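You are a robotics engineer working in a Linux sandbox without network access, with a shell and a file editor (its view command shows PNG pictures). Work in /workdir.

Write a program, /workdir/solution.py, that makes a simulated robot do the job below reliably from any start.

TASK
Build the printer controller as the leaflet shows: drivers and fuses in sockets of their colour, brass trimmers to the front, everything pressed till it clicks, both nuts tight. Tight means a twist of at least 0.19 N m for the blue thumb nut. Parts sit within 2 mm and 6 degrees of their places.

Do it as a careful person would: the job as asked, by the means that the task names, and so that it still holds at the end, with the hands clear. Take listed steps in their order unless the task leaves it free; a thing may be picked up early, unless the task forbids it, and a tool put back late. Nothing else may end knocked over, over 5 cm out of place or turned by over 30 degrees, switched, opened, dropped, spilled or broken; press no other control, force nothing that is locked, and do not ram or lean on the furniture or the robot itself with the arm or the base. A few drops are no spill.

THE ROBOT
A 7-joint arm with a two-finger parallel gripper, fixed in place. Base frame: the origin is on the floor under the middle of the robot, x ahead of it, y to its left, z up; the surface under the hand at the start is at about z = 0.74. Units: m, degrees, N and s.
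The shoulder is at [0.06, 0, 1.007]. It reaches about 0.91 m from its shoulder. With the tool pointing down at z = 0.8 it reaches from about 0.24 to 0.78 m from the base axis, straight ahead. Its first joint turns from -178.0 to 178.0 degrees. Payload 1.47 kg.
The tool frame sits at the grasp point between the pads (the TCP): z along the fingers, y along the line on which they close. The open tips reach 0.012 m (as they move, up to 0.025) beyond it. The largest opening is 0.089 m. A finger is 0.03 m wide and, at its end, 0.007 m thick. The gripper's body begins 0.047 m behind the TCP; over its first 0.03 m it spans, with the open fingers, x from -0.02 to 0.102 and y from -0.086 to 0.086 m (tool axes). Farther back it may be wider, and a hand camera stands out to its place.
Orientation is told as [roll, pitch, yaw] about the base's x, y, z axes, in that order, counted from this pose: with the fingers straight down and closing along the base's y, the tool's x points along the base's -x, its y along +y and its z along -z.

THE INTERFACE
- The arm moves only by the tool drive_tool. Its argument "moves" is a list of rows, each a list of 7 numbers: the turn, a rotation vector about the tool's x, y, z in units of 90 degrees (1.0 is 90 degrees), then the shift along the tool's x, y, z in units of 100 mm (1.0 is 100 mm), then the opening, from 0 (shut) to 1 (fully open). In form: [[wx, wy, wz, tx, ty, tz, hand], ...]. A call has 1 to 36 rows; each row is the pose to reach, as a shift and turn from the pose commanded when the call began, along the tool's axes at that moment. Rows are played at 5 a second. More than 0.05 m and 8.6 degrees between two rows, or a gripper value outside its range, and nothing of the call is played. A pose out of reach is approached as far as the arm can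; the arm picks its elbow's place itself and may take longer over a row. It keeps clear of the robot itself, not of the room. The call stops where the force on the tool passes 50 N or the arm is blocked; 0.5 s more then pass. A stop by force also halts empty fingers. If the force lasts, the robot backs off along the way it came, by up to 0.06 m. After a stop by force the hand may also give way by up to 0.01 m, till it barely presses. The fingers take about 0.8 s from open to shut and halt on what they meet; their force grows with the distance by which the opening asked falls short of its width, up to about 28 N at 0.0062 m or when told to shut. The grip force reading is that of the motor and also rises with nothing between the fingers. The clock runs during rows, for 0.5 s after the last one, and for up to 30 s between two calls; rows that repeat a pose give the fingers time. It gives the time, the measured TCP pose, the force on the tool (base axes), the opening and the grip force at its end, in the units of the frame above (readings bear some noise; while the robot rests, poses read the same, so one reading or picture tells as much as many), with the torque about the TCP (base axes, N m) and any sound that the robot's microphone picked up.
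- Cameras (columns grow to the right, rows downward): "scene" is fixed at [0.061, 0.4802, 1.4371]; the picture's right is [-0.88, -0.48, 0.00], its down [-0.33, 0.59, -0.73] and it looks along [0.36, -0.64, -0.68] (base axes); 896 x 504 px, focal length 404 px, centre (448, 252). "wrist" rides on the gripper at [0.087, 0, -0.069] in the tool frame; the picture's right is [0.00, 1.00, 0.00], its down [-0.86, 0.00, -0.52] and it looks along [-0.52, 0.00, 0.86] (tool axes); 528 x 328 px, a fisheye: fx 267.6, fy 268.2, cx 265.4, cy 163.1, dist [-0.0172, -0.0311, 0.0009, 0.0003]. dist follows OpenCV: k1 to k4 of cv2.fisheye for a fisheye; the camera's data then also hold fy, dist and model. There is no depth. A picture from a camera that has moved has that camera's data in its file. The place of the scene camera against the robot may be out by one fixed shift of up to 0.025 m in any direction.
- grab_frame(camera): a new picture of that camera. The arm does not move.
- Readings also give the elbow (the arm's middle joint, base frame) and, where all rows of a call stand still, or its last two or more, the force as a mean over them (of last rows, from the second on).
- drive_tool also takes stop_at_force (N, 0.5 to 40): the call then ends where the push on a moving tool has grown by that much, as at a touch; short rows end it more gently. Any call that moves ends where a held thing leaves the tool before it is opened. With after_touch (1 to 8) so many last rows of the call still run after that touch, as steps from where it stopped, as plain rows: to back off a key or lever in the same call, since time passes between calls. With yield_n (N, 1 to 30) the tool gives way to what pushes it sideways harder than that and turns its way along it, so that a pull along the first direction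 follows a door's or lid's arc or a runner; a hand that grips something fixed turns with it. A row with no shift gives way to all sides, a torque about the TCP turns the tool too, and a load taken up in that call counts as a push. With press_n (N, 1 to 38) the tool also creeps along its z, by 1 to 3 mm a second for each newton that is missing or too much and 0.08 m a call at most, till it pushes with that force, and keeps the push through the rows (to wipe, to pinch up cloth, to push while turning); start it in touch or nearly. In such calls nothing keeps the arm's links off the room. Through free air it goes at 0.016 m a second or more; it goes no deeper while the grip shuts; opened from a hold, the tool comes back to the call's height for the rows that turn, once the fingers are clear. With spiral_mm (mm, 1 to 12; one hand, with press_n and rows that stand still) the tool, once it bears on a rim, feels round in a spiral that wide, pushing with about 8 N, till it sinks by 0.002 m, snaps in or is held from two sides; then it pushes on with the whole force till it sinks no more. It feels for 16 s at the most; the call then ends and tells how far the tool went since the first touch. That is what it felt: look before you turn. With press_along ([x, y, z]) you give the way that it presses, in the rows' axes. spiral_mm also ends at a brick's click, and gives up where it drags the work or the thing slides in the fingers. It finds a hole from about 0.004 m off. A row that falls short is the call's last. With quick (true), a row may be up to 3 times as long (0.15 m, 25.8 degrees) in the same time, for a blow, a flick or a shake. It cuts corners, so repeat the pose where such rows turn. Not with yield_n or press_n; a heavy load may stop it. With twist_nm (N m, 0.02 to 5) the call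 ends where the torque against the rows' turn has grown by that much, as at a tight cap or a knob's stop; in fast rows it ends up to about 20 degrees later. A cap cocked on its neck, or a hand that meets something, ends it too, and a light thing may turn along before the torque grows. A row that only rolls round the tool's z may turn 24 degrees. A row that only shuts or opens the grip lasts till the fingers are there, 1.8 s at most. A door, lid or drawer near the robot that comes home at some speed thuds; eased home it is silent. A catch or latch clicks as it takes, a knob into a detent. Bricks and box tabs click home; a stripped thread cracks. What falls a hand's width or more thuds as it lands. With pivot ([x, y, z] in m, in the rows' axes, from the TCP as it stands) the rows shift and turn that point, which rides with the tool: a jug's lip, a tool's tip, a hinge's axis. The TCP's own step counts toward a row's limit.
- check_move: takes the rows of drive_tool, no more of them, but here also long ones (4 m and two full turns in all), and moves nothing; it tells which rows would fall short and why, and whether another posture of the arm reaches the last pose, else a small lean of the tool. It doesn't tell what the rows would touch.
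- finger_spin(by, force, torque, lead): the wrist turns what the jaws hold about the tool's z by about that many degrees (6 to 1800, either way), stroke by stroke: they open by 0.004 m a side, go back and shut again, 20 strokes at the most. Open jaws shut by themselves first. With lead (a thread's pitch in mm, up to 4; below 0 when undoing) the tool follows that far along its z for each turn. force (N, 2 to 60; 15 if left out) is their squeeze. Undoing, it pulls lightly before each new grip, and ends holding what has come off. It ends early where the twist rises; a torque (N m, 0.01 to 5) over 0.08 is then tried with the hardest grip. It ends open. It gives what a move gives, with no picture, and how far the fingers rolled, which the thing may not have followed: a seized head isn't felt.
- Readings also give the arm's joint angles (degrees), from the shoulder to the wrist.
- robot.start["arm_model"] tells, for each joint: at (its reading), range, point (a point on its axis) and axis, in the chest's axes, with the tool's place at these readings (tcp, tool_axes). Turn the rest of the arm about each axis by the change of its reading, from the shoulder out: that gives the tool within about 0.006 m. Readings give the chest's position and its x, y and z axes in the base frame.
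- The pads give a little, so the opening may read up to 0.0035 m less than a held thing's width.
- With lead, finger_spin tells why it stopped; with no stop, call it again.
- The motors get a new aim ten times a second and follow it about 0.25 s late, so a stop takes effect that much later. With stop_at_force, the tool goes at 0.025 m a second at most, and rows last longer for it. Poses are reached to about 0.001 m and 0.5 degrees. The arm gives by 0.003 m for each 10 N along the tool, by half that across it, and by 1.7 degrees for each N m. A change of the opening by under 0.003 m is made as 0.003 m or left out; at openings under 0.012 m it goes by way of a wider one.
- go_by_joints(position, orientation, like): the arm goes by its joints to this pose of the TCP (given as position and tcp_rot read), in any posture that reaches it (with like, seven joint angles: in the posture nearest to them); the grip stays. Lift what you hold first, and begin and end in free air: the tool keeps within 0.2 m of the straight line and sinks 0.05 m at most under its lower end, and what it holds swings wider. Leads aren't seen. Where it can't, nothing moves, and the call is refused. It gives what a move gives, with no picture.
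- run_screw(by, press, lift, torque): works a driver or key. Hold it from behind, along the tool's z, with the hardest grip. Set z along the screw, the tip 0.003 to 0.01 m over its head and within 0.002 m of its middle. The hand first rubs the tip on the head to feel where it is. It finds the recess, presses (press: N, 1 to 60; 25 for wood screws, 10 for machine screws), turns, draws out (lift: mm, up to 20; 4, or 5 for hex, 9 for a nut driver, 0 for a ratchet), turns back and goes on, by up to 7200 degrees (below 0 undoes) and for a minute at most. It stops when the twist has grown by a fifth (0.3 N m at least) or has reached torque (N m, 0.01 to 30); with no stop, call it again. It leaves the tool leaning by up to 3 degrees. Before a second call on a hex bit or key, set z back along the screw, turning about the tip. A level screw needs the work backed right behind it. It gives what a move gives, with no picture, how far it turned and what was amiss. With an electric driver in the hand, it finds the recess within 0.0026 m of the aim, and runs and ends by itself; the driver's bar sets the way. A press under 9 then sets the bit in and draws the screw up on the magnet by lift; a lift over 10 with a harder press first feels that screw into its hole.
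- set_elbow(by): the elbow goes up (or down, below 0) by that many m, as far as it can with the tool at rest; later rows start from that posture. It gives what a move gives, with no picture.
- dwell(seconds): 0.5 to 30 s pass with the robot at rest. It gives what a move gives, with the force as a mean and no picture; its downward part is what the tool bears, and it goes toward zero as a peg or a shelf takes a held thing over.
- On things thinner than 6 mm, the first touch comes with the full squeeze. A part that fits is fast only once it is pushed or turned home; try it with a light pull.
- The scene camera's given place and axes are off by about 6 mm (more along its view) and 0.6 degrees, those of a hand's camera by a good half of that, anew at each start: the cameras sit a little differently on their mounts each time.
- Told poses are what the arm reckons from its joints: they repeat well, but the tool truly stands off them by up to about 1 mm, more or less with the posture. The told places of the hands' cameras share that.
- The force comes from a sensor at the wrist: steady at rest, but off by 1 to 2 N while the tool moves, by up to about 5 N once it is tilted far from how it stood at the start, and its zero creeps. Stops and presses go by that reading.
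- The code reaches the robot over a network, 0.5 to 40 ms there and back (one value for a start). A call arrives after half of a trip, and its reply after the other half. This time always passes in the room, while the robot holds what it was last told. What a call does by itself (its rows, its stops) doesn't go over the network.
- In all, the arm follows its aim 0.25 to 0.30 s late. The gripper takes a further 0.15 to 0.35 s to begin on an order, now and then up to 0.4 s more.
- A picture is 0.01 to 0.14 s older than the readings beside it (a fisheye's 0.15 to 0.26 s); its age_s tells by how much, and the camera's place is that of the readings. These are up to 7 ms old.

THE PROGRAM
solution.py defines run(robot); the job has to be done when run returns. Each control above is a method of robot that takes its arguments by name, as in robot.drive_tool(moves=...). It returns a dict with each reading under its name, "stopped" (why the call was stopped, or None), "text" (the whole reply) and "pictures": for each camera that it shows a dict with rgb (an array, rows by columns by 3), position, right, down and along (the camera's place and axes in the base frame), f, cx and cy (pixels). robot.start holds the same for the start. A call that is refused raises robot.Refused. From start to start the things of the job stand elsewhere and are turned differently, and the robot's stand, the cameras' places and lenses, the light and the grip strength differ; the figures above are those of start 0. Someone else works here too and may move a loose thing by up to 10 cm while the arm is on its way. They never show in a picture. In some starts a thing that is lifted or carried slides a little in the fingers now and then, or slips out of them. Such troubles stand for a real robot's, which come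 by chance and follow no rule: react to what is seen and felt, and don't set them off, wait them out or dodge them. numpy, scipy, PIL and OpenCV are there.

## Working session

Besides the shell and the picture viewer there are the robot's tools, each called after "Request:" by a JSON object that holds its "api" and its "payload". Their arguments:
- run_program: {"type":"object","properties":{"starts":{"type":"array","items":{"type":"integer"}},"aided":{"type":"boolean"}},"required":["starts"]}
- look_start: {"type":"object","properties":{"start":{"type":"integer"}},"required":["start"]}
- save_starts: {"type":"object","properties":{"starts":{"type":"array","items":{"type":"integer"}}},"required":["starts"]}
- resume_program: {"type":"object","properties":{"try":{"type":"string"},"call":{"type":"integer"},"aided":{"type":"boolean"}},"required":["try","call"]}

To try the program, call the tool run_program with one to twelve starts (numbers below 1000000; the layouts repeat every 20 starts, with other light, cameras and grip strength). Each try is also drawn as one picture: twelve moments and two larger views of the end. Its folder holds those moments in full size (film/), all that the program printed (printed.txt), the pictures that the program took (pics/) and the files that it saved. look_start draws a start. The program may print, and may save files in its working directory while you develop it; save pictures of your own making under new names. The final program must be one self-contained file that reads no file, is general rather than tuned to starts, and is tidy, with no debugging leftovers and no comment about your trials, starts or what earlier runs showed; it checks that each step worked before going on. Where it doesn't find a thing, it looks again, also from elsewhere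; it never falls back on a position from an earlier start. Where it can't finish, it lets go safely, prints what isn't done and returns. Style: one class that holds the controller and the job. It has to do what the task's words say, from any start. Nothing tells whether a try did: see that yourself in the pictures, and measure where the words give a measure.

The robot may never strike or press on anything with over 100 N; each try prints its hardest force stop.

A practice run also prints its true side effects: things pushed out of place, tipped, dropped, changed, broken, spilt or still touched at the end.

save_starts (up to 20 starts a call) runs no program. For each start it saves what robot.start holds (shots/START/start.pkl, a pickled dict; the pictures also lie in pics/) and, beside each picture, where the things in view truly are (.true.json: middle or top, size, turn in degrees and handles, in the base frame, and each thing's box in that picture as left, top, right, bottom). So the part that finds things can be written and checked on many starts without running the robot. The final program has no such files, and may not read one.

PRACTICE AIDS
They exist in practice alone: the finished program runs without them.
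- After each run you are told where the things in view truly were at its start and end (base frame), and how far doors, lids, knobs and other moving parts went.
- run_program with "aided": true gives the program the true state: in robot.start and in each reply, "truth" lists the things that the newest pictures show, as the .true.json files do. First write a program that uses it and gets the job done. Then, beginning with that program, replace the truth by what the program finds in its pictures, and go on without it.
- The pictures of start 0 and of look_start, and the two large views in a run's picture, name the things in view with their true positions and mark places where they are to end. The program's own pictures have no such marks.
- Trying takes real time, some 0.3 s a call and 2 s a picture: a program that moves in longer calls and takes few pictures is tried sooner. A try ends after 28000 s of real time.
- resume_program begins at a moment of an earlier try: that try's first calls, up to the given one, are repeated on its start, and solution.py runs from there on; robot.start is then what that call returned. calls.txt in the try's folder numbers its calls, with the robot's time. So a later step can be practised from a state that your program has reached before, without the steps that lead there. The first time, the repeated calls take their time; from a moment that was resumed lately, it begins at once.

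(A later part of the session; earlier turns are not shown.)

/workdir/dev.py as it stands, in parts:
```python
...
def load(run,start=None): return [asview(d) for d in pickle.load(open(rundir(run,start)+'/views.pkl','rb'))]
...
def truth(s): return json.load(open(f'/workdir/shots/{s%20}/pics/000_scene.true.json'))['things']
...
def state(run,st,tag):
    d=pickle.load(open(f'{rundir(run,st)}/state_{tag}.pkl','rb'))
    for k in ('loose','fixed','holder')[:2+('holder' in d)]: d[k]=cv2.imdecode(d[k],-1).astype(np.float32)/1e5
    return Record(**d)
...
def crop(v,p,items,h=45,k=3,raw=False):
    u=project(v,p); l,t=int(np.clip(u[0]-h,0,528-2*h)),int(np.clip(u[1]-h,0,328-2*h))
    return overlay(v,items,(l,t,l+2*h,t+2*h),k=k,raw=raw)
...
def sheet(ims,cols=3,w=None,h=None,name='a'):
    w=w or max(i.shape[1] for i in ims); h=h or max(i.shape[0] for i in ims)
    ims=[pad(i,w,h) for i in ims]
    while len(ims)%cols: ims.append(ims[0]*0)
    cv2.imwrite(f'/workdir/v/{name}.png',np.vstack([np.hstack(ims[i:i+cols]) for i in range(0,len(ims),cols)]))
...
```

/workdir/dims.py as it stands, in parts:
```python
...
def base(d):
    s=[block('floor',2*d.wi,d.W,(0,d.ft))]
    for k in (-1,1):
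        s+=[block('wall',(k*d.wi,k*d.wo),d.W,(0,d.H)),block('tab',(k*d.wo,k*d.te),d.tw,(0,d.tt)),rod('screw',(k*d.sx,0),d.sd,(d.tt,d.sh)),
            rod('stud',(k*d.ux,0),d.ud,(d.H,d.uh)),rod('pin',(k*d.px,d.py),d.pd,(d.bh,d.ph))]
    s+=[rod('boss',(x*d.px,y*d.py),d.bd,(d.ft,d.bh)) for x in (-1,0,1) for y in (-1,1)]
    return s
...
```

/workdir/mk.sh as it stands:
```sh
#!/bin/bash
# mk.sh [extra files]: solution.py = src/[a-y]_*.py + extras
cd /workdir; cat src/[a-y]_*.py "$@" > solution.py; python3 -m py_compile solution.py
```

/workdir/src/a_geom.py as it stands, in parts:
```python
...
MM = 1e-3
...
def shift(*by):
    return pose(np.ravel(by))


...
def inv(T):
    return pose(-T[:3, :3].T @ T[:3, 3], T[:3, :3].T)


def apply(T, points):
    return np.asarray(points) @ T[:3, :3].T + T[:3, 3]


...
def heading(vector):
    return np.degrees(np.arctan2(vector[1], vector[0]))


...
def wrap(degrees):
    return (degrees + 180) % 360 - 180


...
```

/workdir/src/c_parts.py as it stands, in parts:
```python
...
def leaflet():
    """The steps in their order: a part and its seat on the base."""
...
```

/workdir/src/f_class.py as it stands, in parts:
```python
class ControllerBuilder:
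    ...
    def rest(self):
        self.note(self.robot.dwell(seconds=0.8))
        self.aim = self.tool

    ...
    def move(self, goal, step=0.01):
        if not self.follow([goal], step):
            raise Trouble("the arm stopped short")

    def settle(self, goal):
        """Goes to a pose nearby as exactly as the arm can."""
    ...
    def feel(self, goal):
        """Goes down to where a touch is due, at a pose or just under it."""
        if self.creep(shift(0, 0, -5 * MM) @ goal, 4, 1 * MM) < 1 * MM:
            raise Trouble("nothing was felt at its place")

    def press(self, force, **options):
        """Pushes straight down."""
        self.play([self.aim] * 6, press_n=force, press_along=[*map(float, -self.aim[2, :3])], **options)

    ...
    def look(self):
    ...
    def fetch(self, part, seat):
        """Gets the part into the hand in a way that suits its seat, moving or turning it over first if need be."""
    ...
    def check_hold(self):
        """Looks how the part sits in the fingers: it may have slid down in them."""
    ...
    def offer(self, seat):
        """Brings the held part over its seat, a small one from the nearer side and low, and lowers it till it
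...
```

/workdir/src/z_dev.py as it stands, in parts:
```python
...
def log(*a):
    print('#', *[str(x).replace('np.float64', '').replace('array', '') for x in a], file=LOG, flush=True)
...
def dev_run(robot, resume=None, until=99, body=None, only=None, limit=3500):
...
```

```bash
cd /workdir; ./lg 031 29 720 740 260; awk '/checkpoint 12 /,/checkpoint 13 /' runs/027_start29/log.txt | grep -E "press|feel" | cut -c1-330;  awk '/checkpoint 11 /,/checkpoint 13 /' runs/027_start32/log.txt | grep -E "press|feel" | cut -c1-330
```

```text
720 follow<settle 1 383.6 295.1 798.9 [0.4, -30.3, 44.9] F [0.1, -0.5, 0.1] g 18.7 q7 -41
722 follow<settle 1 383.2 295.7 798.9 [-0.3, -29.9, 45.2] F [0.1, -0.6, 0.4] g 18.7 q7 -43
724 creep<feel 22 4 384.3 295.8 787.0 [-0.2, -30.0, 45.2] F [0.1, -0.7, 1.8] g 18.7 q7 -42 stopped in row 17: TOUCH
725 follow<body 3 383.8 295.9 794.6 [-0.2, -30.0, 45.2] F [-0.1, -0.7, 0.1] g 18.7 q7 -43
727 follow<body 2 386.0 296.5 791.7 [0.3, -29.8, 44.4] F [0.0, -0.6, 0.1] g 18.7 q7 -42
729 follow<settle 1 384.9 297.3 790.5 [-0.2, -29.9, 45.2] F [0.1, -0.5, 0.2] g 18.7 q7 -43
731 follow<settle 1 385.0 297.3 791.7 [-0.2, -30.0, 45.2] F [0.3, -0.5, 0.2] g 18.7 q7 -43
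733 creep<feel 15 4 385.3 297.1 787.5 [0.3, -30.0, 44.9] F [-0.3, -0.7, 1.7] g 18.7 q7 -42 stopped in row 8: TOUCH
734 press<body 6 7 385.2 297.1 786.3 [0.3, -30.2, 44.9] F [-1.9, -2.6, 6.6] g 18.7 q7 -41
735 press<body 6 12 385.3 297.1 784.6 [0.3, -30.4, 44.8] F [-2.8, -3.6, 11.1] g 18.7 q7 -41
# peck 0 2.1 [-0.3  2.1  9.3] [0.1 2.2 5.2] [-0.   2.1  4. ] [0.1 2.2 2.3] True
736 follow<body 6 385.0 297.1 793.8 [0.3, -29.9, 44.9] F [-0.2, -0.4, -0.1] g 18.7 q7 -43
# truth in hand [-1.7  0.5 -0.1] tilt 4 yaw 0
# in hand 0.5 5.35 [-0.3 -0.1  0.2] [ 0.1 -0.  -0. ] gap 0.0
# in hand 0.24 2.45 [ 0.1  0.1 -1. ] [ 0.  -2.1 -0. ] gap 0.0
716 creep<feel 22 4 383.6 296.2 787.5 [0.0, -30.0, 44.7] F [0.1, -1.0, 1.7] g 18.7 q7 -61 stopped in row 16: TOUCH
717 press<insert 6 7 383.4 296.2 786.7 [0.0, -30.3, 44.7] F [-2.0, -2.0, 7.0] g 18.7 q7 -60
718 press<insert 6 10 3 381.1 296.4 783.1 [0.5, -30.4, 40.9] F [6.4, -2.1, 6.2] g 19.1 q7 -59 the tool went since the first touch: [-0.0025, 0.0001, -0.0036]
719 press<insert 6 16 381.0 296.0 782.7 [0.3, -31.2, 41.7] F [3.7, -5.0, 15.7] g 19.1 q7 -56
720 press<insert 6 26 381.7 296.9 776.4 [0.2, -31.6, 41.8] F [3.2, -4.5, 21.3] g 19.1 q7 -54 heard: snap
# pressed [ 2.3  0.8 -5.9] True
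721 press<insert 6 3 381.9 297.0 776.9 [0.4, -30.7, 41.7] F [8.9, 1.0, 1.7] g 19.1 q7 -57
611 creep<feel 23 4 347.5 437.5 794.4 [0.2, 0.0, -44.6] F [-0.4, -0.4, 0.4] g 5.3 q7 -72 stopped in row 17: TOUCH
612 press<insert 6 7 347.3 437.6 793.4 [0.1, 0.0, -45.1] F [-1.7, -2.8, 6.1] g 5.3 q7 -71
613 press<insert 6 10 3 347.2 437.5 791.4 [0.4, -0.3, -44.5] F [2.1, -3.9, 10.2] g 5.3 q7 -71 the tool went since the first touch: [-0.0003, -0.0002, -0.0022]
614 press<insert 6 16 347.2 437.6 791.2 [0.3, -0.4, -45.7] F [0.6, -6.4, 15.6] g 5.3 q7 -70
615 press<insert 6 26 347.1 437.8 787.4 [0.3, -0.4, -45.7] F [-2.6, -11.2, 25.6] g 5.3 q7 -69 heard: snap
# pressed [ 0.8  0.1 -2.5] True
616 press<insert 6 3 346.9 437.6 787.6 [0.4, -0.3, -45.7] F [4.1, -0.5, 2.4] g 5.3 q7 -70
651 creep<feel 22 4 400.7 384.5 794.9 [0.0, 0.1, -44.5] F [-0.1, 0.3, 1.1] g 5.3 q7 -80 stopped in row 16: TOUCH
652 press<insert 6 7 400.6 384.6 794.1 [-0.2, -0.3, -44.9] F [-2.4, -1.6, 7.5] g 5.3 q7 -79
653 press<insert 6 10 3 400.0 386.2 788.4 [-1.1, -0.9, -45.1] F [0.2, 0.2, 0.3] g 5.3 q7 -78 the tool went since the first touch: [-0.0007, 0.0014, -0.0058] heard: snap stopped in row 6: it sank and bears again, or is held from two sides; the commanded pose is now the measured one
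# pressed [ 1.7 -0.4 -1.8] True
654 press<insert 6 3 400.0 386.3 788.3 [-1.2, -0.9, -45.1] F [-0.6, -0.6, 2.4] g 5.3 q7 -78
```

```bash
cd /workdir; cat > x1.py <<'EOF'
def run(robot):
    def body(b):
        part, seat = leaflet()[12]
        seat = b.fetch(part, b.base @ seat)
        b.clicked = False
        goal = b.offer(seat)
        def rel(): return b.base[:3, :3].T @ (b.tool[:3, 3] - goal[:3, 3]) / MM
        for dx, dy in ((0, 0), (0, 0.7), (0, -0.7), (0, 1.4), (0, -1.4), (1, 0), (-1, 0), (2, 0), (-2, 0), (0, 2.1), (0, -2.1), (0, 3), (0, -3)):
            g = shift(b.base[:3, :3] @ (dx * MM, dy * MM, 0)) @ goal
            b.move(shift(0, 0, 12 * MM) @ b.aim, 0.003); b.rest(); b.look()
            b.move(shift(0, 0, 9 * MM) @ g, 0.003); b.rest(); b.settle(shift(0, 0, 9 * MM) @ g)
            out = [rel()]
            b.feel(g); out.append(rel())
            for f in (7, 10, 13):
                b.press(f); out.append(rel())
            log('peck', dx, dy, *out, b.clicked)
            if b.clicked: break
            b.press(2)
        b.move(shift(0, 0, 15 * MM) @ b.aim, 0.003); b.check_hold()
    dev_run(robot, resume=('027_start29', 12), body=body)
EOF
./mk.sh src/z_dev.py x1.py
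```

```text
(no output)
```

Request:
{"api": "resume_program", "payload": {"try": "027_start29", "call": 649, "aided": true}}

```text
start 29: the program ran to its end; ended at 1318 s after 245 calls; force stops 0; side effects: ctl fuse yellow is still touched; picture: runs/032_start29/film.png
truly, at the start (base frame, m): controller cover middle [0.42, 0.49, 0.756], turned -45.0 degrees; controller board middle [0.207, 0.349, 0.757], turned -45.0 degrees; red stepper driver middle [0.484, 0.177, 0.746], turned 127.0 degrees; green stepper driver middle [0.284, 0.228, 0.746], turned 113.0 degrees; purple stepper driver middle [0.508, 0.15, 0.746], turned -32.0 degrees; white stepper driver middle [0.354, 0.198, 0.746], turned -15.0 degrees; blue stepper driver middle [0.432, 0.114, 0.746], turned -63.0 degrees; small heat sink middle [0.202, 0.267, 0.746], turned -68.0 degrees; small heat sink middle [0.34, 0.315, 0.746], turned 108.0 degrees; small heat sink middle [0.35, 0.268, 0.746], turned -11.0 degrees; small heat sink middle [0.64, 0.286, 0.746], turned -15.0 degrees; small heat sink middle [0.701, 0.331, 0.746], turned -44.0 degrees; radio module middle [0.451, 0.0, 0.747], turned 142.0 degrees; red fuse middle [0.244, 0.499, 0.755], turned -45.0 degrees; yellow fuse middle [0.255, 0.431, 0.743], turned 118.0 degrees; green terminal block middle [0.366, 0.457, 0.745], turned -81.0 degrees
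truly, at the end (base frame, m): controller cover middle [0.42, 0.49, 0.756], turned -45.0 degrees; controller board middle [0.387, 0.352, 0.756], turned -45.0 degrees; red stepper driver middle [0.349, 0.41, 0.761], turned -45.0 degrees; green stepper driver middle [0.374, 0.386, 0.761], turned -45.0 degrees; purple stepper driver middle [0.398, 0.363, 0.761], turned -45.0 degrees; white stepper driver middle [0.422, 0.338, 0.761], turned -45.0 degrees; blue stepper driver middle [0.446, 0.314, 0.761], turned -45.0 degrees; small heat sink middle [0.351, 0.412, 0.772], turned -45.0 degrees; small heat sink middle [0.399, 0.364, 0.772], turned 135.0 degrees; small heat sink middle [0.375, 0.388, 0.773], turned -45.0 degrees; small heat sink middle [0.424, 0.34, 0.772], turned 135.0 degrees; small heat sink middle [0.447, 0.316, 0.773], turned 135.0 degrees; radio module middle [0.451, 0.0, 0.747], turned 142.0 degrees; red fuse middle [0.349, 0.365, 0.764], turned -45.0 degrees; yellow fuse middle [0.399, 0.31, 0.785], turned 135.0 degrees; cover fan middle [0.407, 0.23, 0.745], turned 160.0 degrees
```

```bash
cd /workdir; ./nt 032 29 "" 200 | tail -32; grep -n "press<" runs/032_start29/log.txt | cut -d' ' -f4-16 | head -24 | cut -c1-260
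```

```text
truth in hand [-1.3 0.2 0.8] tilt 0 yaw 1
in hand 0.35 2.08 [-0.1 0.2 0. ] [0. 0.7 -0. ] gap 0.0
in hand 0.22 1.2 [0. 0. -1.3] [0. -2.3 -0. ] gap 0.0
truth in hand [-1.4 -0. 0.8] tilt 2 yaw 0
peck 0 0 [-0. -0.3 9.2] [0.3 0.2 4.9] [0.1 0.2 3.9] [0.1 0.1 3.5] [-0. 0. 1.9] False
truth in hand [-1. 0.4 0.7] tilt 2 yaw 0
peck 0 0.7 [-0.1 0.5 9.2] [-0.7 0.3 4.7] [-0.4 0.4 3.9] [-0.5 0.4 3.3] [-0.6 0.2 1.9] False
truth in hand [-0.6 -0.1 -0.1] tilt 2 yaw 0
peck 0 -0.7 [0.3 -0.8 8.7] [0.1 -0.6 4.2] [-0.2 -0.8 3.7] [-0. -1. 3.1] [-0. -0.8 1.4] False
truth in hand [-1. 0.1 0.8] tilt 6 yaw 0
peck 0 1.4 [-0.2 1.3 8.7] [-0.2 1.6 5.1] [-0.2 1.6 5. ] [-0.1 1.5 4.9] [-0.1 1.5 4.9] False
truth in hand [-0.9 0.4 0.6] tilt 5 yaw 0
peck 0 -1.4 [0.5 -1.7 9. ] [-0. -1.5 4.4] [-0.2 -1.5 3.7] [-0.2 -1.9 2.9] [-0.4 -1.6 1.6] False
truth in hand [0.2 -0. 0.6] tilt 9 yaw 0
peck 1 0 [0.9 0.2 9.7] [0.6 0.2 4.9] [0.5 0.2 4.8] [0.6 0.2 4.7] [0.6 0.2 4.7] False
truth in hand [-0.4 -0.2 0.5] tilt 9 yaw 0
peck -1 0 [-1.1 0.6 9.4] [-1.1 -0.7 4.6] [-0.9 -0.3 3.8] [-0.9 -0.4 3.5] [-1. -0.4 1.4] False
truth in hand [-1.4 -0. 0.5] tilt 4 yaw 0
peck 2 0 [2.4 -0.3 8.5] [2.5 -0.3 4.8] [2.7 -0.3 4.5] [2.7 -0.3 4.4] [2.6 -0.1 4.3] False
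truth in hand [-0.8 0.3 0.9] tilt 4 yaw 0
peck -2 0 [-2.1 0.4 9.2] [-2.1 -0.8 4.8] [-2.1 -0.8 4.7] [-2.1 -0.8 4.6] [-1.9 -0.3 4.1] False
truth in hand [-0.6 0.1 0.2] tilt 3 yaw 1
peck 0 2.1 [0.2 1.9 8.6] [0.1 1.8 4.6] [0.3 2. 4.5] [0.2 2.1 4.4] [0.2 2.2 4.3] False
truth in hand [-0.8 -0.2 1.2] tilt 3 yaw 0
peck 0 -2.1 [0.1 -1.9 9.2] [0.4 -2. 4.6] [0.4 -1.7 4.4] [0.4 -1.7 4.3] [0.4 -1.5 4.3] False
truth in hand [-1.3 0.3 1.3] tilt 3 yaw 0
peck 0 3 [0.5 3.2 9.8] [0.1 2.9 4.7] [0.1 3.3 4.5] [0.1 3.6 4.4] [-0. 3.6 4.2] False
truth in hand [-0.8 0.1 1.2] tilt 3 yaw 0
peck 0 -3 [0.1 -3.2 9.2] [-0.1 -2.6 4.5] [0.2 -2. 4.4] [0.1 -2. 4.4] [0.1 -2. 4.3] False
truth in hand [-0.7 -0.5 1. ] tilt 3 yaw 0
in hand 0.56 4.86 [0.8 0.3 0.5] [-0. 0.6 0. ] gap 0.0
in hand 0.34 3.12 [0.1 0.1 -0.7] [-0. -0.1 0. ] gap 0.0
7 384.0 295.7 785.4 [0.1, -30.1, 44.9] F [-1.6, -2.3, 6.6] g 18.7
10 383.9 295.7 785.0 [0.0, -30.2, 45.0] F [-2.6, -3.1, 11.2] g 18.7
13 383.8 295.7 783.4 [-0.2, -30.3, 45.0] F [-3.1, -3.4, 12.8] g 18.7
2 384.0 295.8 783.7 [-0.1, -29.8, 45.0] F [0.4, -0.2, 1.0] g 18.7
7 383.8 296.3 785.4 [-0.2, -30.0, 45.1] F [-1.6, -2.5, 6.7] g 18.7
10 383.7 296.3 784.8 [-0.3, -30.2, 45.2] F [-2.4, -3.6, 10.2] g 18.7
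13 383.5 296.2 783.4 [-0.2, -30.3, 45.1] F [-3.1, -4.0, 12.3] g 18.7
2 383.7 296.3 783.6 [-0.1, -29.8, 45.0] F [-0.2, -1.2, 2.8] g 18.7
7 383.1 295.2 785.2 [-0.1, -30.5, 45.0] F [-1.7, -1.9, 6.8] g 18.7
10 383.1 295.0 784.6 [-0.1, -30.6, 45.0] F [-2.7, -3.2, 9.0] g 18.7
13 383.2 295.1 782.9 [-0.1, -30.8, 45.1] F [-3.8, -4.2, 13.0] g 18.7
2 383.3 295.2 783.2 [0.0, -30.3, 45.0] F [-0.6, -0.8, 2.7] g 18.7
7 384.8 296.9 786.5 [-0.2, -29.9, 45.1] F [-1.7, -3.2, 6.6] g 18.7
10 384.8 296.8 786.4 [-0.2, -30.1, 45.1] F [-3.0, -4.2, 10.6] g 18.7
13 384.8 296.8 786.4 [-0.2, -30.2, 45.1] F [-3.8, -4.6, 12.8] g 18.7
2 384.9 296.9 786.6 [-0.1, -29.8, 45.1] F [-0.8, -1.3, 2.6] g 18.7
7 382.6 294.7 785.2 [-0.2, -30.0, 45.2] F [-1.4, -3.0, 6.5] g 18.7
10 382.3 294.5 784.4 [-0.2, -30.2, 45.2] F [-2.9, -3.9, 10.8] g 18.7
13 382.4 294.8 783.1 [-0.3, -30.3, 45.3] F [-3.5, -4.5, 12.6] g 18.7
2 382.5 294.9 783.4 [-0.1, -29.8, 45.1] F [0.2, -1.5, 2.9] g 18.7
7 384.3 295.5 786.3 [-0.1, -30.0, 45.2] F [-1.4, -3.0, 6.6] g 18.7
10 384.3 295.4 786.2 [-0.1, -30.2, 45.2] F [-2.5, -4.2, 10.7] g 18.7
13 384.3 295.4 786.2 [-0.1, -30.3, 45.2] F [-3.3, -4.5, 12.8] g 18.7
2 384.4 295.4 786.4 [-0.1, -29.8, 45.2] F [-0.5, -1.6, 2.6] g 18.7
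```

```bash
cd /workdir; python3 - <<'EOF'
import re,glob
rows={}
for f in sorted(glob.glob('runs/02[5-9]_start*/log.txt')+glob.glob('runs/030*/log.txt')):
    name=None
    for l in open(f):
        if l.startswith('# grip'): name=l.split('[')[0][7:].strip().split()[-1]
        m=re.match(r'# (touched|offered|spiralled|pressed) \[(.*?)\]',l)
        if m:
            z=float(m[2].split()[2])
            if m[1]=='touched': cur=[z]; rows.setdefault(name,[]).append(cur)
            elif m[1]=='spiralled': cur.append('S%.1f(%s,%s)'%(z,*m[2].split()[:2]))
            elif m[1]=='pressed': cur.append('P%.1f%s'%(z,'' if 'True' in l else '!'))
            else: cur.append(z)
for n,r in rows.items():
    sp=[x for x in r if any(str(y).startswith('S') for y in x)]
    print(n,len(r),'spirals',len(sp)); 
    print('   plain:',[x for x in r if x not in sp][:5])
    if n!='fuse': print('   spiral:',sp[:14])
EOF
```

```text
Traceback (most recent call last):
  File "<stdin>", line 13, in <module>
NameError: name 'cur' is not defined. Did you mean: 'chr'?
```

```bash
cd /workdir; cat > stat.py <<'EOF'
import re,glob,sys
rows={}
for f in sorted(sum((glob.glob(f'runs/{r}_start*/log.txt') for r in sys.argv[1:]),[])):
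    name=None; cur=[]
    for l in open(f):
        if l.startswith('# grip'): name=l.split('[')[0][7:].strip().split()[-1]
        m=re.match(r'# (touched|offered|spiralled|pressed) \[(.*?)\]',l)
        if m:
            z=float(m[2].split()[2])
            if m[1]=='touched': cur=[z]; rows.setdefault(name,[]).append(cur)
            elif m[1]=='spiralled': cur.append('S%.1f(%s,%s)'%(z,*m[2].split()[:2]))
            elif m[1]=='pressed': cur.append('P%.1f%s'%(z,'' if 'True' in l else '!'))
            else: cur.append(z)
for n,r in rows.items():
    sp=[x for x in r if any(str(y).startswith('S') for y in x)]
    f=lambda xs:' | '.join(' '.join(map(str,x)) for x in xs)
    print(n,len(r),'spirals',len(sp)); 
    print('   plain:',f([x for x in r if x not in sp][:6]))
    if n!='fuse': print('   spiral:',f(sp[:14]))
EOF
mv stat.py stats.py; python3 stats.py 027 028 029 030
```

```text
board 18 spirals 4
   plain: 1.4 1.3 P-0.4 | 5.9 1.4 P0.1 | 1.2 1.1 P-0.3 | 1.1 1.0 P-0.0 | 1.2 0.9 P-0.5 | 1.5 1.2 P0.0
   spiral: 15.6 10.5 S1.0(-1.1,0.4) P-0.5 | 7.8 5.4 S1.7(0.1,0.4) P0.1 | 6.5 3.1 S0.1(-0.2,0.1) P0.1 | 13.6 5.9 S0.9(-0.3,-0.2) P-1.0
driver 48 spirals 0
   plain: 1.9 1.1 P-0.1 | 1.6 1.5 P0.2 | 1.2 1.1 P-0.3 | 1.5 1.3 P0.1! | 1.2 1.0 P0.1! | 1.2 1.0 P-1.0
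   spiral: 
sink 45 spirals 2
   plain: 3.4 1.0 P-0.4 | 1.3 1.2 P-0.0 | 1.2 1.2 P-0.1 | 1.5 1.3 P-0.0 | 1.5 1.3 P0.1 | 2.6 2.3 P-0.2
   spiral: 4.2 4.0 S3.9(1.,0.3) | 3.4 3.1 S3.2(1.6,-0.9) P0.7
fuse 15 spirals 15
   plain: 
module 8 spirals 8
   plain: 
   spiral: 5.9 4.8 S2.7(-1.7,0.) P-0.4 | 6.2 5.3 S3.0(0.4,1.3) P-0.1 | 7.4 5.0 S2.8(0.7,0.4) P0.8 | 5.6 4.5 S3.0(0.,0.5) P-0.4 | 5.9 4.9 S2.8(-0.4,0.2) P-0.1 | 5.7 4.7 S3.0(0.2,0.) P0.2 | 5.9 4.9 S1.0(-2.7,-0.7) P0.7! | 7.1 4.8 S0.5(-2.6,-0.8) P0.5
block 13 spirals 4
   plain: 1.8 1.5 P0.2 | 0.8 0.6 P0.0 | 1.4 1.3 P-0.1 | 1.3 1.1 P0.0 | 1.3 1.1 P-0.2 | 7.0 1.2 P-0.1
   spiral: 8.1 8.1 S1.2(-1.9,0.2) P0.0 | 7.9 7.8 S1.2(-1.4,1.7) P-0.4 | 7.8 7.7 S1.2(-1.,0.5) P-0.2 | 7.4 7.3 S1.2(-1.3,0.3) P-0.1
cover 12 spirals 0
   plain: 0.4 0.4 P0.4! | 0.2 0.1 P0.1! | 14.0 1.9 P1.9! | -0.1 -0.6 P-0.6! | 1.7 0.4 P0.4! | -0.2 -0.2 P-0.2!
   spiral: 
fan 8 spirals 0
   plain: 1.2 1.3 P-0.8 | 1.2 0.9 P-0.4 | 0.9 0.7 P-0.7 | 1.6 1.4 P-0.0 | 1.4 1.1 P-1.0 | 1.4 1.2 P0.1
   spiral: 
```

```bash
cd /workdir; awk '/checkpoint 13 /,/checkpoint 14 /' runs/030_start65/log.txt | grep "^#" | grep -v mend | cut -c1-200 | head -12; echo; awk '/checkpoint 5 /,/checkpoint 7 /' runs/030_start72/log.txt | grep -E "^#|left the tool" | grep -v mend | cut -c1-200 | head -24; ./nt 029 62 "" 200 | head -12
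```

```text
# ==== checkpoint 13 call 1025 real 895 sim 594
# ranked radio module 0.93 [527.4, 3.0]
# inspect radio module ([527.4, 3.6, 740.2, 0.0, -1.6, 87.1], (0.79), 0.75, True)
# grip radio module [0.0, 0.0, 30.9, -180.0, 0.0, -90.0] cost 910 w 15.2 gap 25.2 share 0.39 skew 0 -20  direct
# hover ([527.5, 3.0, 740.0, -0.0, -0.0, 87.0], (0.69), 'off', ([ 0.2, -0.3]))
# short 6.9
# TROUBLE a finger met something
# SAMPLE 13 radio module 160 [([528.0, 3.0, 747.0], -2.0, 0)]
# ==== checkpoint 14 call 1078 real 930 sim 620

# ==== checkpoint 5 call 563 real 518 sim 324
# ranked blue driver 1.03 [453.9, 250.4]
# inspect blue driver ([453.7, 250.1, 740.0, -1.6, 0.1, -22.8], (0.78), 0.89, True)
# grip blue driver [-0.0, 0.0, 30.9, 180.0, 0.0, 0.0] cost 777 w 20.3 gap 30.3 share 0.39 skew 0 -15  direct
# hover ([453.7, 250.1, 740.0, -0.0, -0.0, -22.2], (0.87), 'off', ([-0.2, -0.2]))
# short 0.1
# truth in hand [-0.1 -0.2 -0. ] tilt 0 yaw 0
# in hand 0.71 3.93 [-0.5  0.2  0. ] [ 0.   2.5 -0.1] gap 0.0
# in hand 0.57 3.07 [ 0.1  0.2 -0.7] [-0.  -4.6 -0. ] gap 0.0
590 _dropping_play<creep 24 4 446.4 385.0 797.5 [0.2, 0.0, 135.2] F [-0.6, 0.2, 0.9] g 0.0 q7 93 stopped in row 8: the held thing left the tool; the commanded pose is now the measured one
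# TROUBLE blue driver it slipped out of the fingers
# ranked blue driver 0.63 [482.0, 362.0]
# inspect blue driver ([481.6, 386.0, 747.2, 124.7, -88.5, -81.9], (0.4), 0.46, False)
#   truth NOT FOUND [-36.   23.   17.1] -45.0 0
# ranked blue driver 0.6 [429.3, 461.1]
# inspect blue driver ([429.1, 459.8, 750.9, -89.8, 1.4, 79.7], (0.47), 0.56, False)
#   truth NOT FOUND [ 22.5 -76.1  12.9] -45.0 0
# ranked blue driver 0.59 [355.5, 506.5]
# ranked blue driver 0.59 [355.5, 506.5]
# ranked blue driver 0.86 [658.9, 509.6]
# inspect blue driver ([658.1, 514.5, 746.9, -153.0, 85.5, -110.8], (0.33), 0.44, False)
#   truth NOT FOUND [-209.9 -119.6   15.4] -45.0 0
# ranked blue driver 0.72 [300.7, 460.5]
# inspect blue driver ([323.9, 493.0, 748.9, -129.8, 86.7, -177.7], (0.48), 0.14, True)
base [422.7 75.3 740.0 0.0 0.0 -89.8] mount [2.6 2. 0.8] 50 spots
==== checkpoint 0 call 134 real 115 sim 65
inspect board [263.6 190.9 751.9 -0.5 0.1 -87.1] 0.73
grip board [-12.0 0.0 17.7 180.0 0.0 0.0] cost 5363 w 58.0 gap 68.0 share 0.5 skew 0 -30 direct
hover [263.3 191.0 751.9 -0.1 0.0 -87.3] 0.66 'off' [-0.3 0. ]
short 0.1
truth in hand [0.4 -0.2 1.6] tilt 5 yaw 0
in hand 0.18 23.32 [-0.6 0.7 -0.1] [0.4 1.1 0.6] gap 0.0
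in hand 0.18 20.97 [-0.9 -0.1 -2.7] [0.1 1.2 0.7] gap 0.0
touched [0. 0.5 6.5] seat yaw in tool 0
offered [0. 1.1 3.1]
spiralled [-0.2 0.1 0.1]
```

```bash
cd /workdir
grep -n -B3 -A8 "lift\|follow<move" runs/030_start61/log.txt | grep -E "F \[[^]]*-[0-9][0-9]\.[0-9]\]" | head -5 | cut -c1-220
cat > t.py <<'EOF'
from dev import *
import re
for d in sorted(glob.glob('runs/0[23]*_start*')):
    try: b=state(*d[5:].split('_start'),0).base
    except Exception: continue
    st=int(d.split('start')[1])
    out=[]
    for t in truth(st):
        if 'centre' not in t or 'controller' in t['name']: continue
        p=apply(inv(b),t['centre'])/MM
        if abs(p[0])<160 and abs(p[1])<50: out.append((t['name'],p.round().tolist(),round(wrap(t['yaw']-heading(b[:3,0])))))
    print(d[5:],st%20,out)
EOF
python3 t.py; ./nt 029 62 14 200 | head -20
```

```text
021_start11 11 [('small heat sink', [-150.0, -43.0, 6.0], -134)]
021_start4 4 [('small heat sink', [-142.0, 44.0, 6.0], 75), ('small heat sink', [150.0, -47.0, 6.0], 89)]
021_start6 6 [('small heat sink', [-27.0, 48.0, 6.0], 79)]
021_start7 7 []
025_start11 11 [('small heat sink', [-151.0, -41.0, 6.0], -135)]
025_start6 6 [('small heat sink', [-27.0, 48.0, 6.0], 79)]
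025_start7 7 []
027_start21 1 []
027_start22 2 [('small heat sink', [21.0, 38.0, 6.0], 76)]
027_start25 5 [('small heat sink', [140.0, 49.0, 6.0], 72)]
027_start28 8 [('small heat sink', [-21.0, -47.0, 6.0], -82), ('small heat sink', [-154.0, -12.0, 6.0], 144)]
027_start29 9 [('yellow fuse', [-149.0, -38.0, 3.0], 163)]
027_start32 12 []
028_start40 0 [('green terminal block', [-133.0, 21.0, 7.0], 159)]
028_start43 3 []
028_start50 10 [('small heat sink', [69.0, -39.0, 6.0], 122)]
028_start55 15 [('green terminal block', [46.0, 44.0, 5.0], 126)]
029_start61 1 []
029_start62 2 [('small heat sink', [21.0, 38.0, 6.0], 76)]
029_start65 5 [('small heat sink', [140.0, 48.0, 6.0], 72)]
029_start68 8 [('small heat sink', [-22.0, -47.0, 6.0], -82), ('small heat sink', [-155.0, -12.0, 6.0], 144)]
030_start61 1 []
030_start65 5 [('small heat sink', [140.0, 48.0, 6.0], 72)]
030_start68 8 [('small heat sink', [-22.0, -47.0, 6.0], -82), ('small heat sink', [-155.0, -12.0, 6.0], 144)]
030_start72 12 []
```

```bash
cd /workdir; cat > t.py <<'EOF'
from dev import *
V=load('029',62); s=state('029',62,0); b=s.base
ims=[]
for v in V:
    if 'calibrate' in v.name and len(ims)<4:
        ims.append(crop(v,b[:3,3],[],h=150,k=2,raw=True))
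sheet(ims,2)
EOF
python3 t.py; ./nt 029 62 "" 200 | sed -n 12,30p
```

```text
spiralled [-0.2 0.1 0.1]
pressed [-0.2 0.1 0.1] True
==== checkpoint 1 call 178 real 160 sim 96
END Traceback most recent call last:
```

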